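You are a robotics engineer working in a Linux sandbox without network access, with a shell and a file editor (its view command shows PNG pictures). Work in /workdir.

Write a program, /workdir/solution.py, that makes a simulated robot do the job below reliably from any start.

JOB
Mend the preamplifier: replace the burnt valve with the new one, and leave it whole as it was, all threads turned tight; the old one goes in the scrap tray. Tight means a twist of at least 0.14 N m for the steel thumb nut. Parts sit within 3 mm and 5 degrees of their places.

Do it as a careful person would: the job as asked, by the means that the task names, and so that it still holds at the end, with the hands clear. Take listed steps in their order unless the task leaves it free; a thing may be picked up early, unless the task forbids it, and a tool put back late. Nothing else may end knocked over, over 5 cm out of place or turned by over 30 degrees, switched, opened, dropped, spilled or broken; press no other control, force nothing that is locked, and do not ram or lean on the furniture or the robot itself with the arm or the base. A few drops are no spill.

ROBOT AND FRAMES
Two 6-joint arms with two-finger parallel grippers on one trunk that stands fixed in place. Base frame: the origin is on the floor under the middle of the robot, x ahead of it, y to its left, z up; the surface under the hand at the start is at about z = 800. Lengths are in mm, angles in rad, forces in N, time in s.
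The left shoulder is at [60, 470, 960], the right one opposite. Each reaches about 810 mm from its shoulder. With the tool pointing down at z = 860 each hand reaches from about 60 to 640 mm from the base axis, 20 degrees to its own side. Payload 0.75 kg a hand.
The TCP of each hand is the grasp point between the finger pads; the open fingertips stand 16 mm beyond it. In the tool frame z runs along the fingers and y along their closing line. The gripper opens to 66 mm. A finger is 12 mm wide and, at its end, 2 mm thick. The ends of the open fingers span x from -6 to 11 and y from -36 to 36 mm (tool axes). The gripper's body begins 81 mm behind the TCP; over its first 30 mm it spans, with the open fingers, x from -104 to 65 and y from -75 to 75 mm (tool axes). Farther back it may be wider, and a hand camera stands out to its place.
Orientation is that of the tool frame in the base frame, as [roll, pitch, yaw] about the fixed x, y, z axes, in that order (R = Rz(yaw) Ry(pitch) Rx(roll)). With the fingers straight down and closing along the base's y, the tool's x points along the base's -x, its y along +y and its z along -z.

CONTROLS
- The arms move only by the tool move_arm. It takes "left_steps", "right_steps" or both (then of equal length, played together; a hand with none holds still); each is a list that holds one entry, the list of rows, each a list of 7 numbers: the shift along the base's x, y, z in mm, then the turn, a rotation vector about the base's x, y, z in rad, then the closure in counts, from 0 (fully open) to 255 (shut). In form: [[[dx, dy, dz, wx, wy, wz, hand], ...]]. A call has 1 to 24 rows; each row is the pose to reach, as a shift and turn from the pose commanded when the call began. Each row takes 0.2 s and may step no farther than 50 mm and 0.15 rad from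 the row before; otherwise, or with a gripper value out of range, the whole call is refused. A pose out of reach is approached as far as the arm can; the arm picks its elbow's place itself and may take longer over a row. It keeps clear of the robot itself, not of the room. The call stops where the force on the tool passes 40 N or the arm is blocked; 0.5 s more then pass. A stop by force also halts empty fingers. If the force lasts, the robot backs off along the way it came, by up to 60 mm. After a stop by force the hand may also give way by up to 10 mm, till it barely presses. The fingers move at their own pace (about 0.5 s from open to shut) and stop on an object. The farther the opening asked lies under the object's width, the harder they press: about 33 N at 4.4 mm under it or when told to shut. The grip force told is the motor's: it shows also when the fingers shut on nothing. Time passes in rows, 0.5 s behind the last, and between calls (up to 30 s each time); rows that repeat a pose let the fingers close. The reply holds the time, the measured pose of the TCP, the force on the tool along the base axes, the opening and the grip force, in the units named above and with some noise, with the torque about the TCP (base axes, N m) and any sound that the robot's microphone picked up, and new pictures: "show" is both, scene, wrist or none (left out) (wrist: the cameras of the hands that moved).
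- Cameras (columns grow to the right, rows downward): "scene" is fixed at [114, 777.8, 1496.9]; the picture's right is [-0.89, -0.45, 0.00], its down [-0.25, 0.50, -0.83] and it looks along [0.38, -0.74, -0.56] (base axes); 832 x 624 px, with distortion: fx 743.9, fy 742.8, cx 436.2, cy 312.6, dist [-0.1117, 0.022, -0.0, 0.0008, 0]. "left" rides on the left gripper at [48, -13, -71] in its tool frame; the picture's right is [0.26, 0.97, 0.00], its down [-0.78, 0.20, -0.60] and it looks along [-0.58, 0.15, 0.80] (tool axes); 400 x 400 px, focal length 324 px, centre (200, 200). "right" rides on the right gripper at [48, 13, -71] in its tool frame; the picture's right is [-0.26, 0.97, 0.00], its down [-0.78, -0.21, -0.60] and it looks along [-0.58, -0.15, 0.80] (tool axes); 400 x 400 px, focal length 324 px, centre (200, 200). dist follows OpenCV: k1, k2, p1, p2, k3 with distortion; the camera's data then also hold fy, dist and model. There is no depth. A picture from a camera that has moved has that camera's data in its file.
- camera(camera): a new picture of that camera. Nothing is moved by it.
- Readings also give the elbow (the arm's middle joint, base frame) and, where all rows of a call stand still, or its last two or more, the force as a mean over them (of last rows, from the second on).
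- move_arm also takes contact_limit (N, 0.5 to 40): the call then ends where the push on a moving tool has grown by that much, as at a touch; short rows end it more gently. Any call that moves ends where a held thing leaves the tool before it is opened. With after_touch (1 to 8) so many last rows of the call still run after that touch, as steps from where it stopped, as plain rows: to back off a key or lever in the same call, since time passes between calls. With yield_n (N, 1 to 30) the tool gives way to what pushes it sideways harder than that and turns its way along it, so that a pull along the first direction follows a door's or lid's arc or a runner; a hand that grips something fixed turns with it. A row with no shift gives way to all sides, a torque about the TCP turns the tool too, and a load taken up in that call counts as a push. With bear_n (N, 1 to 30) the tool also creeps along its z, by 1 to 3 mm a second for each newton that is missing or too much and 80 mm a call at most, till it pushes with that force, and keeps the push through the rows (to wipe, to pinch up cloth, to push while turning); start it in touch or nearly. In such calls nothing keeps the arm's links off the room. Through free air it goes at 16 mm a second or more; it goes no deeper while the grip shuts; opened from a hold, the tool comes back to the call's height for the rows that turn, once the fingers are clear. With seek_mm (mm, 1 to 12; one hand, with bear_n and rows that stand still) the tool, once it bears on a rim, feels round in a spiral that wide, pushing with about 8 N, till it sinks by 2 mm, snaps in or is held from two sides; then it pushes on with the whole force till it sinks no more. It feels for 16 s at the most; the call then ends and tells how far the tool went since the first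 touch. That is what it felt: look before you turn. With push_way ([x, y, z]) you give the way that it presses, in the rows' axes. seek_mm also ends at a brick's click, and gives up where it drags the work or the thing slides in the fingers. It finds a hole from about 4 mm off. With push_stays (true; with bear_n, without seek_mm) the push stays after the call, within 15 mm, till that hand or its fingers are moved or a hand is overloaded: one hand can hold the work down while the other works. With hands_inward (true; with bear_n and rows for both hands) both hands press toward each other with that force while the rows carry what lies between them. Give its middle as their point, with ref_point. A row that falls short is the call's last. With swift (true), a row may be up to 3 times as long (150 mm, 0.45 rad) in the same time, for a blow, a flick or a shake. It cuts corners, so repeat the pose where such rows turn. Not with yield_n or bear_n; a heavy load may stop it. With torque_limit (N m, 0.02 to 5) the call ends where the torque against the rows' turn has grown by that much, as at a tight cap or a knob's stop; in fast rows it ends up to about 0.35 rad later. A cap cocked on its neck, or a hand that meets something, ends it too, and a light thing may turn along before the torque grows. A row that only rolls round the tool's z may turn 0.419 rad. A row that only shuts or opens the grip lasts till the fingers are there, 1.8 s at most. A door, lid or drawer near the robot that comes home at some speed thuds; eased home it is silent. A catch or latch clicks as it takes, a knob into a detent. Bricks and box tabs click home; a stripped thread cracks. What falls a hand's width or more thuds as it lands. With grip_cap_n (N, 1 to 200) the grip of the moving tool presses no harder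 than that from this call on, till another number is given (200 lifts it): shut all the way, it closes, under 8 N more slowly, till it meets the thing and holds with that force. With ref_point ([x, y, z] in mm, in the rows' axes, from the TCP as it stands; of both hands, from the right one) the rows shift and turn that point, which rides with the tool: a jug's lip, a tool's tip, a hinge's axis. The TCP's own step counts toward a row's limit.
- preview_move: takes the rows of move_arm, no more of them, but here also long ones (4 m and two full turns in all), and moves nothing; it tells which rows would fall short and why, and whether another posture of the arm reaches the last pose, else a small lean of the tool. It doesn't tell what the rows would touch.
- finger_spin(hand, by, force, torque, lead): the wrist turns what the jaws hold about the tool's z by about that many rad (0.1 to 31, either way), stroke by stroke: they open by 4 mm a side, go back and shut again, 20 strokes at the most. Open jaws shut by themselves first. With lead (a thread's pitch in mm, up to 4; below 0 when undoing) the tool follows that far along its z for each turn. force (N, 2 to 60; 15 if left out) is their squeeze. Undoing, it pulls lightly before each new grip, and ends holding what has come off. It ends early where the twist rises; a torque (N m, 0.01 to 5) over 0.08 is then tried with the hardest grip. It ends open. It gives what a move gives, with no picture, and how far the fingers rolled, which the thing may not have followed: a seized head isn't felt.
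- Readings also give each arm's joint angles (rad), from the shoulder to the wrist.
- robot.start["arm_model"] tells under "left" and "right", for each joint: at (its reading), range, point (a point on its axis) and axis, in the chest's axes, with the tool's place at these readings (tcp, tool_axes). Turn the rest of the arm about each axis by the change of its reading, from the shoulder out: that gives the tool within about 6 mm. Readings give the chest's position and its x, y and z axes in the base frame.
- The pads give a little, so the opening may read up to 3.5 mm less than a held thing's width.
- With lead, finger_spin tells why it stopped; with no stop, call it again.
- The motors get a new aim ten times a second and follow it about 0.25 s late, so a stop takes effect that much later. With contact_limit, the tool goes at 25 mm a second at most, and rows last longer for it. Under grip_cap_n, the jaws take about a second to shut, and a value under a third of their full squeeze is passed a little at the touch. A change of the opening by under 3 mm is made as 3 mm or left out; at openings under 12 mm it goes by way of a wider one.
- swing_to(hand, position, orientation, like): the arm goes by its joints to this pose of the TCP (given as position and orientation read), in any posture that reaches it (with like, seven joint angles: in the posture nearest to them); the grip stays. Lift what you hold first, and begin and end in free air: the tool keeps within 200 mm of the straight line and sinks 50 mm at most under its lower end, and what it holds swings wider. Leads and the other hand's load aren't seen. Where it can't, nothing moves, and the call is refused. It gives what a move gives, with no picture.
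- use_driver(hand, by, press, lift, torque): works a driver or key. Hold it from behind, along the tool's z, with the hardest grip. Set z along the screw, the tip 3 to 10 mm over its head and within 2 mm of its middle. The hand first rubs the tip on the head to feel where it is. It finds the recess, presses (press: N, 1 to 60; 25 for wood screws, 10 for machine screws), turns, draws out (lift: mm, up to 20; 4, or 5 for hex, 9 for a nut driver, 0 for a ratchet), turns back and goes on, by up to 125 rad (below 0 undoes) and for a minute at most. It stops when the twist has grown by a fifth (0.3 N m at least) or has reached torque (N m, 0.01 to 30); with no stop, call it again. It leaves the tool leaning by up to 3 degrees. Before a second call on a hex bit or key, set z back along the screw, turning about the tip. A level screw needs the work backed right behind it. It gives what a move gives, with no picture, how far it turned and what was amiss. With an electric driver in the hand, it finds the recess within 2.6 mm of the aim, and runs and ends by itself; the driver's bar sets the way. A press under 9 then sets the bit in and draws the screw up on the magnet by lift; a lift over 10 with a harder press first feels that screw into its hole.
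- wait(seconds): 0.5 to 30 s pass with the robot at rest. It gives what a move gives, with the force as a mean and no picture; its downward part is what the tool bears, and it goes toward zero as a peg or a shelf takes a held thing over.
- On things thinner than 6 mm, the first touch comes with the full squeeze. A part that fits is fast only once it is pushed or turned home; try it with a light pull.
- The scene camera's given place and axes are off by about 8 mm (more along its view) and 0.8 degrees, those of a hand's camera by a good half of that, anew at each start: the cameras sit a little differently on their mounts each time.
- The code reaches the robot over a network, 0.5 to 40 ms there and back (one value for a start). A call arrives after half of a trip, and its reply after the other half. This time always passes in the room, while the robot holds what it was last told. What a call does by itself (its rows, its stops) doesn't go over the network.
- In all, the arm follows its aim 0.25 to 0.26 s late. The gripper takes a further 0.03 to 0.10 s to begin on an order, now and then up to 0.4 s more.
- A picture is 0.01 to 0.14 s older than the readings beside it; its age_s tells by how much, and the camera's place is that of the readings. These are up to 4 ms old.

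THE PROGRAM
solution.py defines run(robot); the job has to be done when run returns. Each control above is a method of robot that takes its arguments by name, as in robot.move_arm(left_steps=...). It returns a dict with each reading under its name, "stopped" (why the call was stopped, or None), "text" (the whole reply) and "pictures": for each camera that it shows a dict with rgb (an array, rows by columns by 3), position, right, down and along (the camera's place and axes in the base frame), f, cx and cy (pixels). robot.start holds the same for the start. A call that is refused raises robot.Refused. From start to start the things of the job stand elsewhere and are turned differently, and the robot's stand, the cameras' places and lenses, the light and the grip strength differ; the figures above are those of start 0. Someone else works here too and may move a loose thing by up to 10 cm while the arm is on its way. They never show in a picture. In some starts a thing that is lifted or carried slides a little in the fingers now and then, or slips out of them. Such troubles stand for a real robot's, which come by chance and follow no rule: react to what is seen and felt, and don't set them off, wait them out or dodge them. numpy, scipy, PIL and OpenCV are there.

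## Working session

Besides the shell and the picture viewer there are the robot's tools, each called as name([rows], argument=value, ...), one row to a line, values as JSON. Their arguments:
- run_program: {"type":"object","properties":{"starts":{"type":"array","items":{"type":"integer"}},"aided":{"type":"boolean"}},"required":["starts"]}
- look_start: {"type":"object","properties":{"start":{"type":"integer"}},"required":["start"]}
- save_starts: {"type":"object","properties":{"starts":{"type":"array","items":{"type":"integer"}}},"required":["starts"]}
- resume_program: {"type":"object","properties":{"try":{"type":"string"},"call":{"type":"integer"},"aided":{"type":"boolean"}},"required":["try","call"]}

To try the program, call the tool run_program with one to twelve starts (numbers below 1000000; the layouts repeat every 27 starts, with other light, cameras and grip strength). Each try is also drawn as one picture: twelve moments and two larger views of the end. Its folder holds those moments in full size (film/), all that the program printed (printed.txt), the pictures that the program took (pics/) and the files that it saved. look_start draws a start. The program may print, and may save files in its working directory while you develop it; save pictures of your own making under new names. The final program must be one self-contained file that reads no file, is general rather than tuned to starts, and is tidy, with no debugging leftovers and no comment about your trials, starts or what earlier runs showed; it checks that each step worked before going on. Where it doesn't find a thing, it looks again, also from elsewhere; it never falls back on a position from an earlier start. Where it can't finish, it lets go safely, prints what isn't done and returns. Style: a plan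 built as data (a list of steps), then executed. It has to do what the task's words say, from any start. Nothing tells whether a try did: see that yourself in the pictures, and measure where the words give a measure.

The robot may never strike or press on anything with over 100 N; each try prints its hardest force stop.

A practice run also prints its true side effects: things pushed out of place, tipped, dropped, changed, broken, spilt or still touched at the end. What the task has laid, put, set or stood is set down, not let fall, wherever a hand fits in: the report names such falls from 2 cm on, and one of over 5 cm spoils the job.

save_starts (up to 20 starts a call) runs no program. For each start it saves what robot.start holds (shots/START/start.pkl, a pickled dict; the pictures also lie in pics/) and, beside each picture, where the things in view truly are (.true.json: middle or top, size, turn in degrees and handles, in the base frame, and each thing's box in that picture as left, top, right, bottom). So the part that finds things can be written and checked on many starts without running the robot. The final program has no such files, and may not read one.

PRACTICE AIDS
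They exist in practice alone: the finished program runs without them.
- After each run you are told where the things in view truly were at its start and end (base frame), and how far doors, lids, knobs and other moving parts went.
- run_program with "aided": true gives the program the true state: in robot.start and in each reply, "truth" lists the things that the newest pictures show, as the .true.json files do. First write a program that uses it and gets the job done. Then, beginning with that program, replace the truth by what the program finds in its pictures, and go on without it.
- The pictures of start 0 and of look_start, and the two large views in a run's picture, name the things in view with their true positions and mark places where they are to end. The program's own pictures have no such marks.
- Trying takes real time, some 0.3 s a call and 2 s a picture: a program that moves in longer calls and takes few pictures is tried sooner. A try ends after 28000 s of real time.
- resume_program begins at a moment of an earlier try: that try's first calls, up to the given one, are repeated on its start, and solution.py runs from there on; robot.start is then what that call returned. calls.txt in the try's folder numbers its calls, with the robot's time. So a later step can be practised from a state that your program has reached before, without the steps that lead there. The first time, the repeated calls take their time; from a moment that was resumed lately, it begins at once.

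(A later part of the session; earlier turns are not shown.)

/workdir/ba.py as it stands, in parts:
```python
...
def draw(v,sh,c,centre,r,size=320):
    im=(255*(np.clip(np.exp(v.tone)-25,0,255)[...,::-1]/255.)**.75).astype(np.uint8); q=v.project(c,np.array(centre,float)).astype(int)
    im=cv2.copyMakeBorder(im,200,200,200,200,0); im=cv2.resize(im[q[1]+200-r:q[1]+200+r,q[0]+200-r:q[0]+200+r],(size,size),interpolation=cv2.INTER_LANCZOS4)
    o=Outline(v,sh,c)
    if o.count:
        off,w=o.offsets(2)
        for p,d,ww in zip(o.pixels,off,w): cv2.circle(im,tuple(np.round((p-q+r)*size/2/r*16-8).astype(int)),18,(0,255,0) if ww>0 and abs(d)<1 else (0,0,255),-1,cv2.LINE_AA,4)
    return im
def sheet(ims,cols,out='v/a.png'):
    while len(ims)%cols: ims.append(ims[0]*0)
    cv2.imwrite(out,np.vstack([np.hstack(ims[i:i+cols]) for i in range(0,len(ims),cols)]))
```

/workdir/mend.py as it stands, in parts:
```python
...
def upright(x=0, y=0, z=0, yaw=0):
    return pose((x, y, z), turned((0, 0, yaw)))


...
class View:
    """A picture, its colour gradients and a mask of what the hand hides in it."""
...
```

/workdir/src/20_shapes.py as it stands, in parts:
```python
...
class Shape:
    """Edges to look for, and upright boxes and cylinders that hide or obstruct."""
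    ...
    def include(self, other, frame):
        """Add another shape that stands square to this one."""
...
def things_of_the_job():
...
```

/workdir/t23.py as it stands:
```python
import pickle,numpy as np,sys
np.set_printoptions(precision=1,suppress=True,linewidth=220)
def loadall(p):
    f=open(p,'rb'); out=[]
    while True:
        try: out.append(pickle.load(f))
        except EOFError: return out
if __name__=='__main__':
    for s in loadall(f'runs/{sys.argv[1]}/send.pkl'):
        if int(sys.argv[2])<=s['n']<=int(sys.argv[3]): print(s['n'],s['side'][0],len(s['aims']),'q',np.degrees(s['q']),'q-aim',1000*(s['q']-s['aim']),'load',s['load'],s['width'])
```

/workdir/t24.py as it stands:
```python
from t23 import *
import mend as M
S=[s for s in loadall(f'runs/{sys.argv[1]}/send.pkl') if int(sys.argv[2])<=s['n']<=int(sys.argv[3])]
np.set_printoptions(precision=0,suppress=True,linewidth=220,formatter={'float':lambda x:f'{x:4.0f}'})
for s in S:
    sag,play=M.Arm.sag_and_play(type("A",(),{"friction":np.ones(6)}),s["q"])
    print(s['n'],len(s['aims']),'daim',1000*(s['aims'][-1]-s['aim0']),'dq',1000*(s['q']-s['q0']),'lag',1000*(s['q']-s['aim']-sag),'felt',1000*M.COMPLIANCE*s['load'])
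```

View /workdir/runs/029_start19/film.png

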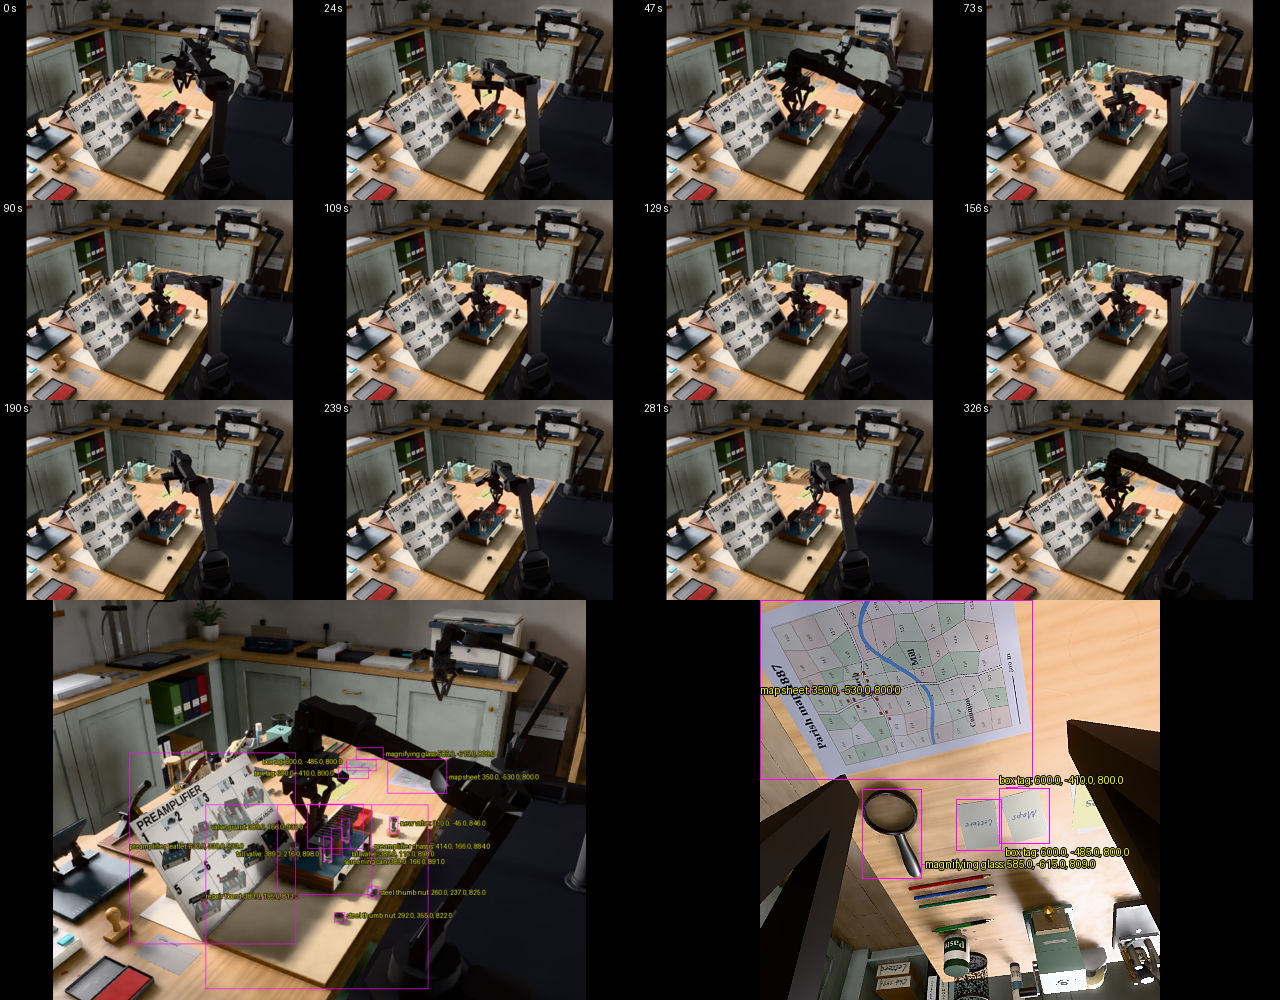

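```bash
cd /workdir; awk '/STEP 2/,/STEP 3/' runs/029_start0/trace.txt | cut -c1-170 | head -50
```

```text
 109   192 STEP 2 take_off right nut
 112   198   sight left 0.63 221 [-2.1 -1.3  0.  -0.1  0.  -0.1] at [   0.3  -91.7 1010.2]
 114   200   sight left 0.65 191 [ 0.5 -0.1 -0.2  0.  -0.  -0. ] at [  2.2 -91.4 972.7]
 115   201   trim [ 1.4 -0.5 -6.7  0.3  0.4 -0.1] -> [-1.   0.6 -1.7  0.4  0.4 -0.3] 1 True
 118   204   trim [ 0.4  0.2  4.5 -0.1 -0.2 -0.1] -> [ 0.4 -0.5 -0.3  0.1  0.1 -0.1] 2 True
 119   205   take right nut left pinch [  0.3 -90.3 952.7] yaw -48 tilt 10 [  9.3 -11.4   4.4] 31.0 [([342.0, 304.0, 822.0], 36.0, 0), ([441.0, 26.0, 949.0], -91.0, 0)]
 121   209   roll 2.094  [  1.4 -89.  953.4] [ 9.4 -9.8  7.4] twist -0.1 20.5 q6 1.033
 123   213   roll 2.094  [  2.4 -88.6 954. ] [-0.1  0.   0.5] twist -0.07 20.2 q6 1.049
 125   216   sight left 0.75 230 [-1.1 -0.5 -1.6  0.1  0.1 -0.3] at [ -0.8 -92.8 966. ]
 132   224   roll 2.094  [  1.8 -90.2 953.2] [ 14.1 -16.1   8.7] twist -0.1 20.5 q6 1.034
 138   234   roll 2.094  [  1.  -90.1 954.6] [ 4.4 -4.8  4.2] twist -0.07 20.9 q6 1.058
 140   239   roll 2.094  [ -0.6 -90.4 957.2] [-6.   7.4 -0.6] twist -0.11 21.3 q6 1.046
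 144   246   roll 2.094  [ -0.7 -90.6 955.7] [ 6.5 -9.3  0.6] twist -0.07 20.2 q6 1.045
 146   248   sight left 0.69 235 [-0.9  0.5 -0.1 -0.   0.   0.1] at [ -1.9 -91.7 966.7]
 149   252   roll 2.094  [ -0.6 -90.  956. ] [ 10.  -13.3   0. ] twist -0.05 20.2 q6 1.04
 153   259   roll 2.094  [  0.5 -89.6 955.8] [-7.9 10.6  0.6] twist -0.04 20.5 q6 1.051
 156   265   roll 2.094  [  0.7 -90.3 953.9] [ 4.1 -4.5  9. ] twist -0.09 20.5 q6 1.048
 162   274   roll 2.094  [  0.3 -89.9 956.6] [ 10.5 -13.5   5.1] twist -0.06 20.2 q6 1.054
 164   277   sight left 0.72 234 [-0.8  0.6 -0.  -0.   0.   0.1] at [ -0.9 -91.6 968.3]
 170   284 MISHAP the fingers do not get round the right nut
 175   293   sight left 0.83 616 [-1.   2.1  1.  -0.  -0.5 -0.8] at [ -36.     3.1 1074.4]
 177   297   sight left 0.64 213 [ 1.1 -0.   0.9 -0.  -0.1  0.1] at [   3.6  -91.1 1012.7]
 179   298   sight left 0.58 211 [ 0.1 -0.2 -0.2  0.   0.  -0. ] at [  3.2 -90.6 983.1]
 180   299   trim [ 2.8 -0.2  1.  -0.6 -0.2 -0.3] -> [-0.8  0.8 -1.3 -0.1  0.4 -0.6] 1 True
 188   308   trim [ 0.5  0.5  2.1  0.1  0.  -0. ] -> [ 0.5  0.3 -0.2 -0.  -0.3 -0.3] 7 True
 189   309   take right nut left pinch [  0.3 -89.1 956. ] yaw -50 tilt 13 [-1.5  4.4 -1.7] 31.0 [([342.0, 304.0, 822.0], 36.0, 0), ([443.0, 25.0, 952.0], 124.0, 0)]
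 194   316   roll 2.094  [ -0.2 -89.7 954.7] [ 12.1 -13.6  -0.7] twist -0.09 20.7 q6 1.036
 196   320   roll 2.094  [ -0.2 -89.3 957. ] [ 12.5 -14.5   1.1] twist -0.06 20.7 q6 1.051
 198   322   sight left 0.78 230 [-0.3  0.1 -1.7  0.1  0.3  0.4] at [ -1.7 -92.3 964.4]
 202   327   roll 2.094  [ -0.4 -89.5 955.5] [ 14.3 -18.2   2.5] twist -0.07 20.7 q6 1.034
 204   332   roll 2.094  [ -0.9 -89.5 959.2] [ 1.  -3.2  0.1] twist -0.03 20.5 q6 1.048
 207   337   roll 2.094  [  0.9 -89.8 954.8] [ 1.5 -4.1  6.1] twist -0.1 20.7 q6 1.042
 211   344   roll 2.094  [ -0.1 -89.3 959.6] [ 2.3 -3.8  0.2] twist -0.1 20.5 q6 1.048
 213   346   sight left 0.72 248 [-1.   0.2 -0.4  0.   0.1 -0. ] at [ -1.7 -92.4 972.4]
 216   351   roll 2.094  [  0.6 -88.7 960.3] [ 12.2 -16.3   4.5] twist -0.05 19.6 q6 1.042
 220   358   roll 2.094  [  1.4 -89.  957.3] [ 16.5 -18.6   2.5] twist -0.02 19.6 q6 1.047
 221   359   pull 8 [  1.  -89.7 957.7] [ 15.1 -16.6   1.3] 19.6 lifting 6.5
 222   360   pull 10 [  1.2 -89.7 961. ] [ 11.4 -13.1  -2.6] 19.6 lifting 8.4
 223   360   pull 12 [  4.5 -91.8 976.7] [ 2.5 -3.  -4.7] 19.6 lifting 5.7
 223   360   unscrew right nut left pinch [  4.5 -91.8 976.7] yaw 14 tilt 16 [ 2.5 -3.  -4.7] 19.6 
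 224   362   lift right nut left pinch [  4.9 -91.8 982.8] yaw 14 tilt 16 [-13.5  15.6  -5.4] 19.6 
 227   370   slide 0.21 49 [-0.  0. -0. -0.  0.  0.] 0.56 50 [ 2.7 -0.1 -4.1  0.   1.7 -0. ] [([342.0, 304.0, 822.0], 36.0, 0), ([348.0, 364.0, 840.0], 95.0, 10)] est [35
 229   372   trim [ 1.7  0.   1.9 -0.3 -0.2 -0.2] -> [ 0.5 -0.4 -0.6 -0.3  0.2 -0.2] 1 True
 233   376   release right nut left pinch [-102.9  249.   849. ] yaw -15 tilt 1 [ 1.9 -0.2 -8.3] 30.6 
 234   376   thing 0.7 84 [-5.6 -1.1  0.5  0.  -0.   0. ]
 234   376   set_down right nut left pinch [-102.5  249.2  849. ] yaw -15 tilt 1 [ 1.9 -0.2 -8.3] 30.6 [([342.0, 304.0, 822.0], 36.0, 0), ([343.0, 364.0, 822.0], 95.0, 0)
 234   376 STEP 3 take_off guard
```

```bash
cd /workdir; awk '/STEP 4/,0' runs/029_start0/trace.txt | grep -v "trim\|sight\|thing" | cut -c1-220 | awk '!(/pull/ && NR%2)'
```

```text
 260   411 STEP 4 take_off can
 273   428   take can left pinch [  0.2  -0.2 906.5] yaw -60 tilt 0 [ 4.8 -4.7  1.4] 44.0 [([445.0, 113.0, 891.0], -89.0, 0)]
 274   429   shut can left pinch [ -0.2  -0.5 906.5] yaw -60 tilt 0 [ 2.4 -2.1  1.5] 27.1 
 275   430    ! heard: pop
 275   430   unplug can left pinch [  0.   -1.3 909.4] yaw -60 tilt 0 [ 1.7 -1.8 -6.4] 27.1 
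 276   432   lift can left pinch [ -0.3  -1.1 965.5] yaw -60 tilt 1 [-13.4  13.2  -5.1] 27.1 
 279   440   slide 0.09 81 [-0. -0.  0. -0.  0. -0.] 0.42 80 [ 2.  -0.  -3.1  0.1 -1.4  0. ] [([340.0, 420.0, 857.0], -46.0, 1)] est [343.3 420.7 829.3]
 286   448   release can left pinch [-97.8 309.  894.8] yaw -15 tilt 1 [ 1.4 -1.5 -7.9] 44.0 
 287   448   set_down can left pinch [-97.7 309.2 894.8] yaw -15 tilt 1 [ 1.4 -1.5 -7.9] 44.0 [([340.0, 419.0, 845.0], -46.0, 0)]
 287   448 STEP 5 scrap burnt valve
 296   461   take burnt valve left pinch [  0.3   0.  895.7] yaw -60 tilt 0 [-0.4  0.5 -1.2] 34.1 [([445.0, 113.0, 889.0], -89.0, 0)]
 297   462   shut burnt valve left pinch [  0.1  -0.2 895.7] yaw -60 tilt 0 [ 8.  -7.1  2.2] 18.9 
 298   463   pull 8 [ -0.1  -0.3 895.8] [ 7.3 -5.9 -8.8] 18.9 lifting 11.3
 300   465   pull 12 [  0.1  -0.4 896.5] [ -4.4   3.7 -15.3] 18.9 lifting 13.7
 302   466    ! heard: pop
 302   466   unplug burnt valve left pinch [  4.6  -5.1 914. ] yaw -60 tilt 2 [ 6.1 -5.  -4. ] 18.9 
 303   468   lift burnt valve left pinch [  4.3  -4.4 922.1] yaw -60 tilt 2 [ 2.5 -2.9 -7.3] 18.9 
 305   473   slide 0.18 46 [ 0. -0.  0. -0. -0.  0.] 0.55 49 [-3.2 -0.  -4.4 -0.  12.   0. ] [([346.0, 1.0, 853.0], -89.0, 4)] est [352.1  -0.2 827.8]
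 312   481   release burnt valve left pinch [-103.  -105.4  886.8] yaw -60 tilt 12 [ 0.8 -2.9 -7.2] 34.1 
 313   481   set_down burnt valve left pinch [-101.5 -105.8  886.8] yaw -60 tilt 12 [ 0.8 -2.9 -7.2] 34.1 [([345.0, 1.0, 841.0], -89.0, 0)]
 326   503   take burnt valve right pinch [-101.  -108.7  846.6] yaw 90 tilt 0 [ 0.6  0.3 -1.3] 34.1 [([345.0, 1.0, 841.0], -89.0, 0)]
 327   504   shut burnt valve right pinch [-101.4 -109.3  848.2] yaw 90 tilt 0 [-5.4 -9.7  0. ] 18.9 
 328   505   lift burnt valve right pinch [-101.1 -109.3  863. ] yaw 90 tilt 1 [ 0.1  0.2 -6.6] 18.9 
 330   509   tray True (array([   1.2, -237.4,  815. ]), 129) [([450.0, -124.0, 828.0], 130.0, 0)]
 335   518   release burnt valve right pinch [   0.9 -240.7  882. ] yaw -45 tilt 43 [ 1.9  0.9 -5.9] 33.9 
 337   522   tray True (array([   2.7, -237.9,  815. ]), 129) [([450.0, -124.0, 828.0], 130.0, 0)]
 337   522 STEP 6 put_on new valve
 348   541   take new valve left pinch [ -88.5 -205.9  844.3] yaw -60 tilt 20 [-7.3 15.3 -0.3] 29.9 [([360.0, -95.0, 846.0], 90.0, 0)]
 349   542   shut new valve left pinch [ -88.7 -205.9  844.8] yaw -61 tilt 20 [-8.  15.1  0.1] 18.9 
 350   543   lift new valve left pinch [ -89.1 -205.6  861.5] yaw -61 tilt 20 [ 2.8 -5.3 -6.6] 18.9 
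 353   551   slide 0.14 81 [ 0. -0. -0. -0. -0.  0.] 0.37 89 [ 2.4 -0.1 -5.  -0.   4.3  0. ] [([445.0, 111.0, 936.0], 165.0, 1)] est [447.4 112.5 910.4]
 355   552   slide 0.20 81 [ 0. -0.  0. -0. -0.  0.] 0.32 75 [-5.2 -0.1  3.2 -0.   4.3  0. ] [([445.0, 113.0, 907.0], 166.0, 1)] est [448.1 114.1 882. ]
 356   554   hover new valve left pinch [ -0.5   0.  896.3] yaw 15 tilt 19 [-1.   1.2  3.2] 18.9 
 359   558   land 5.3 [-0.2  0.6  5.7] [-9.4 10.1  7.5]
 360   559   enter new valve left pinch [ -0.2   0.3 891.1] yaw 15 tilt 19 [ 1.7 -2.3 12.2] 18.9 
 362   561   pull -12 [ -0.2   0.4 889.9] [ 1.9 -1.9 15.9] 18.9 lifting -14.4
 364   562    ! heard: snap
 364   562   plug_in new valve left pinch [ -0.5   0.4 886.5] yaw 15 tilt 19 [ 8.5 -7.1 16.4] 19.1 
 367   567   release new valve left pinch [ -3.4   0.5 936.3] yaw 16 tilt 18 [ 2.  -2.5 -6.5] 29.9 
 367   567 STEP 7 put_on can
 384   588   take can left pinch [-99.1 309.2 859.8] yaw -14 tilt 0 [ 0.1 -0.8 -1.8] 44.0 [([340.0, 419.0, 845.0], -46.0, 0)]
 385   590   shut can left pinch [-99.3 309.2 859.9] yaw -14 tilt 0 [-0.3  0.2  0.1] 27.1 
 386   591   lift can left pinch [-100.4  309.5  923.8] yaw -14 tilt 1 [ 2.  -0.9 -6.3] 27.1 
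 389   598   slide 0.58 78 [-0.  -0.1  0.  -0.  -0.   0. ] 0.74 78 [-0.2 -0.3  1.  -0.  -0.3  0. ] [([445.0, 114.0, 992.0], -92.0, 0)] est [450.1 113.9 961.7]
 391   600   slide 0.73 77 [ 0.  -0.1 -0.  -0.  -0.   0. ] 0.75 77 [-0.  -0.1  0.   0.  -0.1 -0. ] [([446.0, 114.0, 964.0], -92.0, 0)] est [450.1 114.  934.8]
 396   606   hover can left pinch [ -1.3   1.  914.5] yaw -60 tilt 1 [-0.3  0.8  4.3] 27.1 
 400   611   land 6.6 [ 0.7 -0.7  7.5] [-8.3  9.1  6.7]
 401   612   pull -9 [  1.1   0.6 912.4] [ 4.  -3.5 13.5] 27.1 lifting -11.9
 404   616   land 6.9 [ 1.  -1.2  7.2] [-7.8  7.6  6.5]
 405   616   pull -9 [  1.1  -0.5 912.3] [-1.3  2.2 10.6] 27.1 lifting -11.3
 411   624   land 6.8 [ 0.8 -0.2  7.1] [-9.7 10.7  5.5]
 412   624   pull -9 [  0.9   0.5 912.3] [ 3.5 -2.6 15.1] 27.1 lifting -13.8
 416   629   land 4.9 [-0.9  0.   0.7] [-8.8  7.1  0.1]
 417   630   pull -9 [ -0.5   0.6 905.6] [-7.1  7.6  7.2] 27.1 lifting -10.3
 417   630   enter can left pinch [ -0.5   0.6 905.6] yaw -60 tilt 2 [-7.1  7.6  7.2] 27.1 
 418   631   pull -10 [ -0.5   0.5 905.4] [-7.5  7.7  9.3] 27.1 lifting -12.5
 419   632    ! heard: snap
 419   632   pull -12 [ -0.5   0.  904.3] [-1.5  0.7 13.2] 27.1 lifting -13.7
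 419   632   plug_in can left pinch [ -0.5   0.  904.3] yaw -60 tilt 2 [-1.5  0.7 13.2] 27.1 
 422   635   release can left pinch [ -1.5   0.9 936. ] yaw -60 tilt 2 [ 2.4 -3.1 -5.9] 44.0 
 422   635 STEP 8 put_on guard
 430   646   take guard left pinch [ 23.3 250.8 826.9] yaw -90 tilt 0 [ 5.2 -0.8  0.2] 66.0 [([463.0, 363.0, 823.0], -89.0, 0)]
 431   648   shut guard left pinch [ 23.6 251.  827. ] yaw -90 tilt 0 [ 7.2 -2.2  0.2] 51.0 
 432   649   lift guard left pinch [ 22.  252.  848.7] yaw -90 tilt 0 [ 2.9 -0.1 -7.5] 51.0 
 434   654   slide 0.74 192 [-0.1 -0.2 -0.3 -0.  -0.1 -0.3] 0.88 191 [-0.6 -0.4  0.  -0.  -0.  -0.3] [([446.0, 113.0, 987.0], -89.0, 1)] est [451.7 114.  976.8]
 436   656   slide 0.75 192 [-0.2 -0.2 -0.3 -0.  -0.1 -0.3] 0.86 191 [-0.6 -0.4  0.  -0.  -0.  -0.3] [([446.0, 113.0, 963.0], -89.0, 0)] est [452.1 113.2 952.9]
 437   658   hover guard left pinch [  0.1  -0.2 956. ] yaw -90 tilt 0 [ 18.  -16.7   2. ] 51.0 
 444   666   land 3.6 [-2.4  1.1  5.7] [-11.7   9.8  -3.8]
 445   667   enter guard left pinch [ -2.1   0.8 936.5] yaw -90 tilt 1 [ 1.6 -0.9  5.3] 51.0 
 445   667   settle guard left pinch [ -2.1   0.8 936.5] yaw -90 tilt 1 [ 1.6 -0.9  5.3] 51.0 
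 448   671   release guard left pinch [ -1.9   0.1 956.6] yaw -90 tilt 2 [-14.   13.   -3.8] 66.0 
 448   671 STEP 9 put_on left nut
 457   685   take left nut left pinch [-101.4  193.3  827.5] yaw 15 tilt 0 [ 0.5 -0.6  1. ] 31.0 [([342.0, 304.0, 822.0], 36.0, 0), ([343.0, 364.0, 822.0], 95.0, 0)]
 458   686   shut left nut left pinch [-101.3  193.6  827.5] yaw 15 tilt 0 [-0.5  1.6  0.2] 19.6 
 459   687   lift left nut left pinch [-102.3  193.6  847.8] yaw 15 tilt 0 [ 1.7 -1.  -8.2] 19.6 
 461   691   slide 0.31 48 [ 0. -0. -0.  0. -0. -0.] 0.68 51 [ 4.8 -0.2 -4.1  0.  -6.   0. ] [([445.0, 201.0, 1002.0], -13.0, 1), ([343.0, 364.0, 822.0], 95.0, 0)] est [448.3 204.4 994.3]
 463   693   slide 0.60 51 [-0.  -0.1 -0.   0.  -0.   0. ] 0.48 47 [-3.2  0.   3.2  0.   5.9 -0. ] [([440.0, 204.0, 976.0], -13.0, 7), ([343.0, 364.0, 822.0], 95.0, 0)] est [446.3 206.  965. ]
 464   694   hover left nut left pinch [ -3.   92.3 974.8] yaw -36 tilt 6 [10.  -7.4 -0.7] 19.6 
 467   698   land 5.3 [0.5 0.2 8.2] [-1.1  0.1  6.8]
 468   698   enter left nut left pinch [ -1.8  92.  965.7] yaw -36 tilt 6 [ 8.6 -5.8 16.7] 19.6 
 470   700   pull -9 [ -1.7  91.9 965.9] [-1.5  1.1 10.3] 19.6 lifting -11.5
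 472   702   pull -9 [ -1.6  91.9 965.8] [ 4.2 -2.1 12.4] 19.6 lifting -10.8
 472   702 MISHAP the left nut catches on the way down
 478   709   slide 0.58 50 [-0.  -0.1 -0.  -0.   0.  -0. ] 0.62 52 [ 0.9 -0.  -1.  -0.  -1.5 -0. ] [([441.0, 205.0, 1005.0], -12.0, 7), ([343.0, 364.0, 822.0], 95.0, 0)] est [447.1 206.9 993. ]
 480   711   slide 0.60 51 [-0.  -0.1 -0.  -0.   0.  -0. ] 0.67 53 [ 1.1  0.  -0.8  0.  -2.9  0. ] [([442.0, 205.0, 981.0], -13.0, 6), ([343.0, 364.0, 822.0], 95.0, 0)] est [447.6 206.6 969.7]
 481   712   hover left nut left pinch [ -3.3  91.7 972.4] yaw -36 tilt 6 [0.6 0.1 3.8] 19.6 
 485   717   land 6.6 [ 0.6 -0.5  8.3] [-8.7  6.3  1.5]
 486   718   pull -9 [ -1.5  91.4 966. ] [ 4.  -2.5 16.1] 19.6 lifting -14.6
 489   722   land 5.7 [ 0.1 -0.3  8.3] [-7.3  4.3  4.5]
 490   723   pull -9 [ -1.8  91.6 966. ] [ 4.9 -3.3 16.7] 19.6 lifting -14.6
 492   725   land 7.1 [0.7 0.1 8.6] [ 2.  -2.   9.8]
 493   726   pull -9 [ -1.4  91.9 966.3] [ 6.  -4.5 14.9] 19.6 lifting -12.1
 496   730   land 6.6 [ 0.1 -1.1  8.3] [-5.   4.4  3.9]
 497   731   pull -9 [ -2.1  90.8 966. ] [-5.8  4.2  8.3] 19.6 lifting -11.9
 501   736   land 5.5 [0.8 0.6 8.5] [-3.8  2.4  3.9]
 502   737   pull -9 [ -1.3  92.4 966.2] [ 4.9 -3.6 13. ] 19.6 lifting -10.8
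 506   742   land 5.6 [-1.2 -0.   8.6] [-5.   3.7  4.4]
 507   742   pull -9 [ -3.2  91.7 966.4] [-7.8  5.6  6.7] 19.6 lifting -11.4
 511   747   land 4.7 [ 1.7 -0.8  8.3] [-1.2  0.4  5.8]
 512   748   pull -9 [ -0.5  91.1 966. ] [-0.6  0.8 10. ] 19.6 lifting -10.8
 517   754   land 5.8 [-0.6  1.6  8.7] [-9.   8.3  1.5]
 518   755   pull -9 [ -2.6  93.5 966.4] [ 2.9 -1.3 13.6] 19.6 lifting -12.8
 526   764   land 6.1 [-0.9 -2.5  8.3] [-4.3  2.9  2.9]
 527   765   pull -9 [ -3.   89.4 966. ] [-4.8  2.8  9.9] 19.6 lifting -12.8
 532   771   land 4.7 [2.  0.3 8.2] [-8.   3.7  1.9]
 533   772   pull -9 [ -0.   92.3 965.8] [ 6.7 -5.1 16.3] 19.6 lifting -13.1
 540   780   land 6.1 [-1.6  1.   8.5] [-11.2   8.3   4.8]
 541   781   pull -9 [ -3.5  92.8 966.2] [-2.2  0.9 11.7] 19.6 lifting -13.3
 546   787   land 6.3 [ 0.6 -1.6  8.2] [-11.7   8.2   1.8]
 547   788   pull -9 [ -1.4  90.2 965.9] [-6.9  4.8  9.4] 19.6 lifting -13.6
 551   793   land 4.8 [0.6 1.9 8.3] [-0.2  0.8  7.8]
 552   794   pull -9 [ -1.3  93.7 966. ] [ 7.6 -4.8 16.8] 19.6 lifting -13.4
 555   798   land 6.0 [-1.5 -1.   8.4] [-5.9  4.9  2.6]
 556   799   pull -9 [ -3.6  90.9 966.1] [ 0.3 -0.6 12.7] 19.6 lifting -12.9
 564   808   land 6.7 [ 2.3 -0.3  8.1] [ 4.8 -1.7  9.4]
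 565   809   pull -9 [  0.3  91.6 965.7] [ 7.9 -4.6 16.6] 19.4 lifting -13.1
 565   809   enter left nut left pinch [  0.3  91.6 965.7] yaw -35 tilt 7 [ 7.9 -4.6 16.6] 19.4 
 566   810   pull -9 [  0.3  91.5 965.7] [ 7.4 -4.6 16.3] 19.4 lifting -13.0
 568   812   pull -9 [  0.6  91.4 965.8] [ 8.4 -5.5 16.8] 19.4 lifting -12.9
 569   813 MISHAP the left nut catches on the way down
 573   819   slide 0.61 50 [ 0. -0.  0.  0.  0. -0.] 0.61 50 [ 0. -0.  0.  0. -0. -0.] [([340.0, 301.0, 838.0], 38.0, 7), ([343.0, 364.0, 822.0], 95.0, 0)] est [344.3 303.1 827. ]
 578   825   release left nut left pinch [-102.5  188.6  851. ] yaw 14 tilt 6 [ 1.  -0.9 -7.9] 31.5 
 579   825   set_down left nut left pinch [-103.   188.4  850.9] yaw 14 tilt 6 [ 1.  -0.9 -7.9] 31.5 [([340.0, 300.0, 822.0], 38.0, 0), ([343.0, 364.0, 822.0], 95.0, 0)]
```

```bash
cd /workdir; cat > t43.py <<'E'
import pickle,glob,sys,time
from ba import *
np.set_printoptions(precision=1,suppress=True,linewidth=220)
TH=things_of_the_job()
def load(f):
    d=pickle.load(open(f,'rb')); v=View(d['pic']); v.hidden=np.unpackbits(d['hidden']).reshape(400,400); k=TH[d['name']].kind
    return d,v,k,Shape().include(k.shape,upright(z=-k.pinch))
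if __name__=='__main__':
  ims=[]
  for a in sys.argv[1:]:
    run,ns=a.split(':')
    for n in ns.split(','):
        d,v,k,sh=load(f'runs/{run}/ov/{int(n):04d}.slide')
        ims.append(draw(v,sh,inv(d['guess'])@d['mount'],(0,0,0),80,300))
  sheet(ims,4)
E
python3 t43.py 029_start0:227,279,305,353,389,461,463,434
```

```text
(no output)
```

View /workdir/v/a.png

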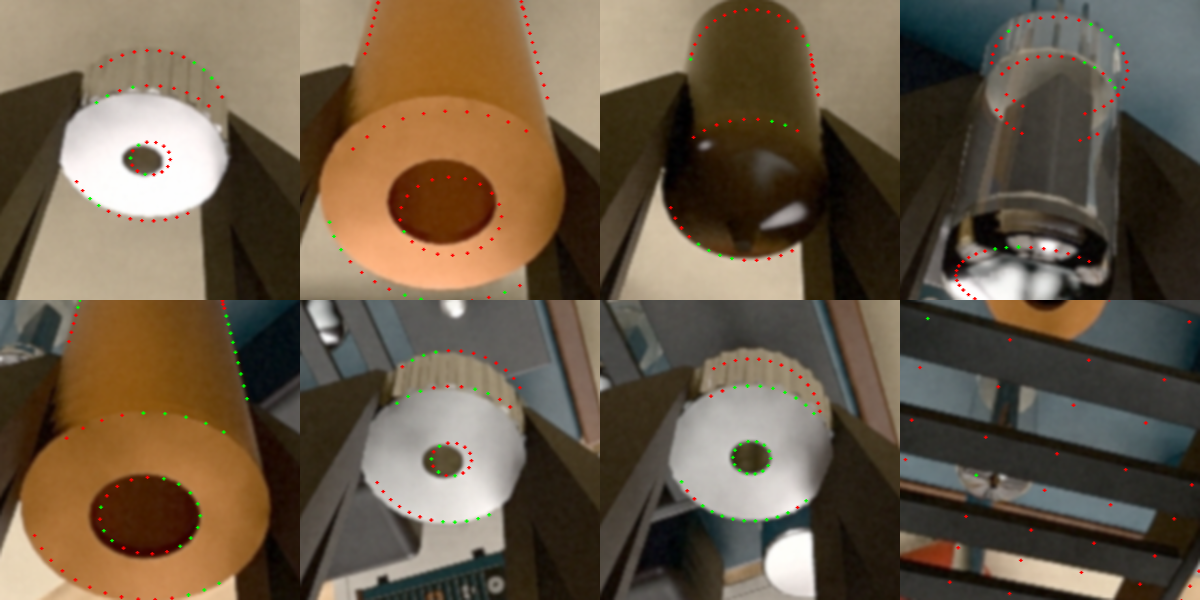

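```bash
cd /workdir; python3 t24.py 029_start0 160 170; for s in 6 24; do grep -B6 "do not get round" runs/029_start$s/trace.txt | cut -c1-150; n=$(grep "do not get round" runs/029_start$s/trace.txt | awk '{print $1}'); python3 t24.py 029_start$s $((n-8)) $n; done
```

```text
160 3 daim [   1   -1   18    4   -4    1] dq [   0   -0    4    2    1    0] lag [  -4   -1  -15    2   10    0] felt [  -1   -6   -7   -1    3   -0]
161 3 daim [  -4   -1    4    2   -3    0] dq [  -0    0    5   -0   -3   -2] lag [  -0   -0  -12   -0    8   -2] felt [   1   -3   -5   -1    3   -2]
162 7 daim [   0    0    0  -30    0 2096] dq [   3  -10   24  -29  -21 2088] lag [   3   -8    9    1  -11  -10] felt [   2    4   -5   -2    5   -6]
163 7 daim [   0    0    0   30   -0 -2103] dq [  -2    1  -10   29   11 -2089] lag [   1   -7   -1   -1   -0    4] felt [   3   -2    1   -2   -3   -3]
165 3 daim [  -0    9  -15   -0   13    2] dq [   1  -16   30   -1  -12   -4] lag [   1  -14   11   -1  -10   -3] felt [   1   -5   -5   -3    3   -1]
166 3 daim [   1   12   11   -1  -23   -3] dq [   0   18   -3   -0  -10   -0] lag [   0   -8   -3    0    3    1] felt [   0   -5   -6    3    3    5]
167 3 daim [   0  -37   -3    0   11    1] dq [  -1    0  -17    0   20   -3] lag [  -1   28  -13    0   10   -3] felt [  -4   18    9   -1   -3   -3]
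168 3 daim [  -1   28  -27    0   10   -3] dq [   0   -0  -17   -0    5   -1] lag [   1   -0   -2   -0    3   -1] felt [   2   -2    5    0   -3    3]
169 3 daim [   1   -0   14   -0    3   -1] dq [  -0   -1   20   -0   -6   -1] lag [  -0   -0    3    0   -5   -1] felt [  -0    3   -3    3    0    0]
170 3 daim [  -0   -0   -9    0   -5   -1] dq [   0    1  -28   -1   13    0] lag [   0    0  -13   -1   11    0] felt [   0   -8    4    1   -3   -0]
 139   248   roll 3.142  [  1.8 -91.6 955.8] [10.4 12.5  1.9] twist -0.05 19.5 q6 -1.576
 144   256   roll 3.142  [  0.9 -91.1 955. ] [ 6.4  6.7 -0.4] twist -0.04 19.5 q6 -1.576
 146   259   sight right 0.64 192 [-0.   0.7 -0.4 -0.   0.   0.1] at [  0.1 -92.3 967.1]
 150   266   roll 3.142  [  0.9 -90.9 955.5] [10.8 12.6  0. ] twist -0.04 19.5 q6 -1.569
 154   273   roll 3.142  [  0.7 -90.4 957.6] [1.7 1.2 0.6] twist -0.05 19.7 q6 -1.575
 158   281   roll 3.142  [  1.1 -90.6 957.6] [14.8 17.7  3.7] twist -0.06 19.7 q6 -1.579
 165   291 MISHAP the fingers do not get round the right nut
157 3 daim [  -0  -29   -4   -0   -4    2] dq [   0   -0   -9   -1    2    0] lag [  -0   19   -7   -1    8   -0] felt [  -1   14    4   -1    1   -4]
158 10 daim [   0    0    0   35    1 -3140] dq [  -4  -19   33   32  -27 -3134] lag [  -4    2   21   -4  -16    5] felt [  -3   15   -3   -0    5    6]
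159 10 daim [   0    0    0  -35   -0 3149] dq [   5   -1  -18  -30   16 3133] lag [   1    1    3    1   -0   -9] felt [  -0    3    5   -1   -3    2]
160 3 daim [  -4   29    3    1   -0   -9] dq [  -0   14    5   -2   -2    5] lag [   4  -12    5   -2   -2    4] felt [  -1   -6    4   -1   -3    0]
161 3 daim [   4  -33    5   -2   -2    4] dq [   0    1    0   -3   -0   -0] lag [   0   22    2   -2   -1   -0] felt [   2   22    9    2   -4   -1]
162 3 daim [   0   -2    2   -2   -1   -0] dq [  -0   -2    1   -0   -0   -0] lag [   0   22    2    0   -1   -0] felt [   0   22    7    2   -4   -1]
163 3 daim [   0   -2    2    6   -1   -0] dq [   0   -2    2    4    2    0] lag [  -0   22    2   -2    2   -0] felt [  -1   18    2   -1    3   -2]
164 3 daim [  -0   22  -13   -2    2   -0] dq [  -0   -2  -12    1    3    0] lag [   0   -2    3    1    2   -0] felt [   2   -2    6   -2   -3   -2]
165 3 daim [  -4   22    3    1    2   -0] dq [  -0    9    9   -1   -5   -0] lag [   3  -13    8   -1   -5   -0] felt [  -2   -6    4   -1   -4   -0]
 142   251   sight left 0.72 228 [ 1.  -0.3  0.   0.  -0.   0.2] at [ -3.9 -93.7 966. ]
 146   257   roll 3.142  [  1.6 -89.3 956.2] [ 19.3 -16.4   9.3] twist -0.05 19.7 q6 1.576
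 152   267   roll 3.142  [  0.6 -89.9 956.5] [ 9.2 -7.7  0.2] twist -0.05 19.7 q6 1.572
 159   279   roll 3.142  [  0.8 -89.3 957. ] [ 7.2 -5.7  4.6] twist -0.12 19.6 q6 1.573
 163   287   roll 3.142  [ -0.5 -90.4 957.3] [ 14.1 -11.8   2.9] twist -0.06 19.6 q6 1.577
 165   290   sight left 0.71 233 [ 0.9 -0.  -0.1  0.  -0.   0.3] at [ -3.  -91.8 968.8]
 171   297 MISHAP the fingers do not get round the right nut
163 10 daim [   0    0    0  -35    0 3138] dq [   4  -13   27  -35  -25 3132] lag [   4    3   14    0  -15   -7] felt [   1   12   -2   -0    0   -6]
164 10 daim [   0    0    0   35   -0 -3145] dq [  -4    1  -10   31   13 -3132] lag [  -0    4    5   -3   -2    5] felt [   1    4    8   -2   -3   -0]
166 3 daim [   3   17    6   -2   -7    7] dq [  -3    5   -7   -1   -6   -4] lag [  -2  -10   -6   -1    0   -3] felt [  -1  -12   -3    0   -0    0]
167 3 daim [   3  -10    2   -1    7   -3] dq [   3    5    3    1    6    1] lag [  -2    5   -5    1    0    0] felt [  -1    6   -5    2    3   -2]
168 3 daim [  -2  -11   -5    1    0    0] dq [  -0   -0    1    0    1   -0] lag [  -0   15    1    0    1   -0] felt [  -1   14    3    1   -2   -2]
169 3 daim [  -0   -2    1    0   -4   -0] dq [   0   -1    1   -0   -2    0] lag [   0   17    1    0    3   -1] felt [   1   20    1    0    4   -4]
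170 3 daim [   0   -1    1    0    3   -1] dq [  -0   -2    2   -1   -0   -0] lag [  -0   17    2   -1   -1   -0] felt [  -3   22    4    2   -4   -3]
171 3 daim [  -0   17   -9   -1   -1   -0] dq [  -0   -1    7    3   -5    1] lag [   0   -0   16    3   -4    1] felt [   3    4   -0   -2    3    1]
```

```bash
cd /workdir; awk '/STEP 6/,0' runs/029_start24/trace.txt | grep -v "trim\|sight\|thing" | cut -c1-200 | awk '!(/pull/ && NR%2)'; echo;  awk '/STEP 9/,0' runs/029_start6/trace.txt | grep -v "trim\|sight" | cut -c1-200 | head -14
```

```text
 316   506 STEP 6 put_on new valve
 334   532   take new valve left pinch [ -75.2 -212.8  843.7] yaw -60 tilt 1 [-7.3  9.3 -2. ] 30.0 [([410.0, 5.0, 846.0], 90.0, 0)]
 335   533   shut new valve left pinch [ -74. -212.  844.] yaw -60 tilt 1 [-9.2 12.6  0.3] 19.0 
 336   534   lift new valve left pinch [ -75.1 -212.7  860. ] yaw -60 tilt 1 [ 18.9 -24.1  -2.2] 19.0 
 339   541   slide 0.24 70 [ 0. -0. -0.  0. -0. -0.] 0.41 62 [  7.2   0.1  -0.4  -0.  -11.7  -0. ] [([487.0, 217.0, 939.0], 91.0, 1)] est [501.6 227.3 912.1]
 341   543   slide 0.24 70 [-0.  0. -0.  0. -0. -0.] 0.49 64 [  6.4   0.   -0.7   0.  -10.7   0. ] [([488.0, 217.0, 909.0], 91.0, 0)] est [502.2 226.3 882.5]
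 342   545   hover new valve left pinch [  1.8   2.4 899.3] yaw -60 tilt 1 [ 17.8 -10.5  -0.2] 19.0 
 346   550   land 4.9 [-0.4  0.4  5.9] [ 4.2 -3.  10.1]
 347   551   enter new valve left pinch [  0.2   1.4 889.5] yaw -60 tilt 1 [ 9.8 -5.8 14.6] 19.0 
 349   552   pull -12 [  0.3   1.5 888.9] [-2.   2.  13.4] 19.0 lifting -14.4
 351   554    ! heard: snap
 351   554   plug_in new valve left pinch [  0.2   1.6 885.3] yaw -60 tilt 1 [ 0.1 -0.4 17.2] 19.0 
 354   558   release new valve left pinch [ -2.    2.7 931. ] yaw -60 tilt 2 [ 1.  -0.1 -6. ] 30.0 
 354   558 STEP 7 put_on can
 364   573   take can left pinch [-98.2 310.7 861.7] yaw 15 tilt 0 [-5.8 -1.3 -0.6] 44.0 [([388.0, 525.0, 845.0], -18.0, 0)]
 365   574   shut can left pinch [-97.9 310.8 861.8] yaw 15 tilt 0 [-1.  -0.3  0.5] 26.9 
 366   576   lift can left pinch [-99.3 310.5 924.7] yaw 15 tilt 0 [ 0.1  0.  -7.2] 26.9 
 369   583   slide 0.47 80 [ 0.   0.   0.1 -0.   0.   0. ] 0.63 79 [ 0.8 -0.3 -0.1 -0.2 -0.2  0. ] [([483.0, 215.0, 992.0], -94.0, 1)] est [498.7 224.3 959.8]
 371   585   slide 0.64 79 [-0.1  0.   0.  -0.   0.   0. ] 0.78 79 [-0.5 -0.3  0.9 -0.2 -0.3 -0. ] [([483.0, 217.0, 965.0], -94.0, 1)] est [499.3 226.2 932.1]
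 375   590   hover can left pinch [ -0.4  -1.1 917.5] yaw -60 tilt 1 [ 2.9 -1.4  4.5] 26.9 
 377   593   land 6.6 [ 0.3 -0.3  7. ] [-10.5   6.5   9.6]
 378   594   pull -9 [  0.5   1.2 908. ] [ 3.4 -2.3  7.8] 26.9 lifting -6.7
 378   594   enter can left pinch [  0.5   1.2 908. ] yaw -60 tilt 2 [ 3.4 -2.3  7.8] 26.9 
 379   595   pull -10 [  0.5   1.1 907.6] [ 7.4 -5.  15.8] 26.9 lifting -13.4
 381   597   pull -14 [  0.4   1.2 907.5] [ 1.4 -1.3 18.5] 26.9 lifting -18.4
 383   598   pull -18 [  0.1   1.3 907.2] [-3.6  2.3 21.7] 26.9 lifting -23.6
 385   600   pull -22 [ -0.5   2.2 903.6] [ 5.6 -2.2 26.6] 27.2 lifting -25.6
 387   602   pull -26 [ -1.2   2.9 896.5] [ 4.  -1.  23.6] 27.4 lifting -23.3
 389   604   pull -30 [ -2.1   4.6 889.8] [ 3.7 -2.  22.3] 27.1 lifting -22.0
 391   606   pull -34 [ -3.    6.2 884.8] [10.8 -5.  25.5] 26.9 lifting -23.5
 393   608   pull -38 [ -7.4  12.8 869.3] [ 8.5 -2.3 21. ] 22.7 lifting -20.3
 393   608 MISHAP the can does not snap in
 398   615 MISHAP the can is nowhere to be seen

 429   655 STEP 9 put_on left nut
 432   661   thing 0.72 84 [-3.8  0.1  0.3 -0.  -0.   0. ]
 434   662   thing 0.6 84 [-0.4  0.2 -0.   0.  -0.   0. ]
 438   667   take left nut left pinch [-98.  193.4 827.7] yaw -105 tilt 0 [-0.5  0.1  1.6] 31.1 [([285.0, 256.0, 822.0], -83.0, 0)]
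 439   668   shut left nut left pinch [-97.7 193.2 827.6] yaw -105 tilt 0 [ 1.5 -1.   0.3] 19.3 
 440   669   lift left nut left pinch [-97.7 192.7 847.4] yaw -105 tilt 0 [ 0.8 -0.8 -7.6] 19.3 
 442   673   slide 0.15 47 [ 0. -0.  0. -0. -0.  0.] 0.62 47 [-1.7  0.2  3.  -0.   3.1  0. ] [([387.0, 157.0, 1002.0], -22.0, 1)] est [390.7 157.5 996.3]
 444   675   slide 0.51 47 [ 0.   0.1  0.  -0.  -0.  -0. ] 0.55 46 [ 1.6  0.1 -1.1  0.  -4.5 -0. ] [([387.0, 157.0, 970.0], -22.0, 3)] est [390.  158.8 967.7]
 445   676   hover left nut left pinch [  0.6  89.4 966.1] yaw -45 tilt 3 [-0.1  0.7  3. ] 19.3 
 447   679   land 6.2 [ 0.1  0.3 15.1] [-6.   5.2 10.6]
 448   680   pull -9 [  1.1  89.2 965.9] [ 5.3 -5.6 15.8] 19.3 lifting -12.0
 451   684   land 6.3 [ 0.6 -0.9 15.1] [-4.8  4.  11.5]
 452   685   pull -9 [  1.5  88.1 965.9] [-0.3  0.3 11.6] 19.3 lifting -11.7
 454   687   land 6.1 [-0.2  0.4 15. ] [-9.1  9.   8.8]
```

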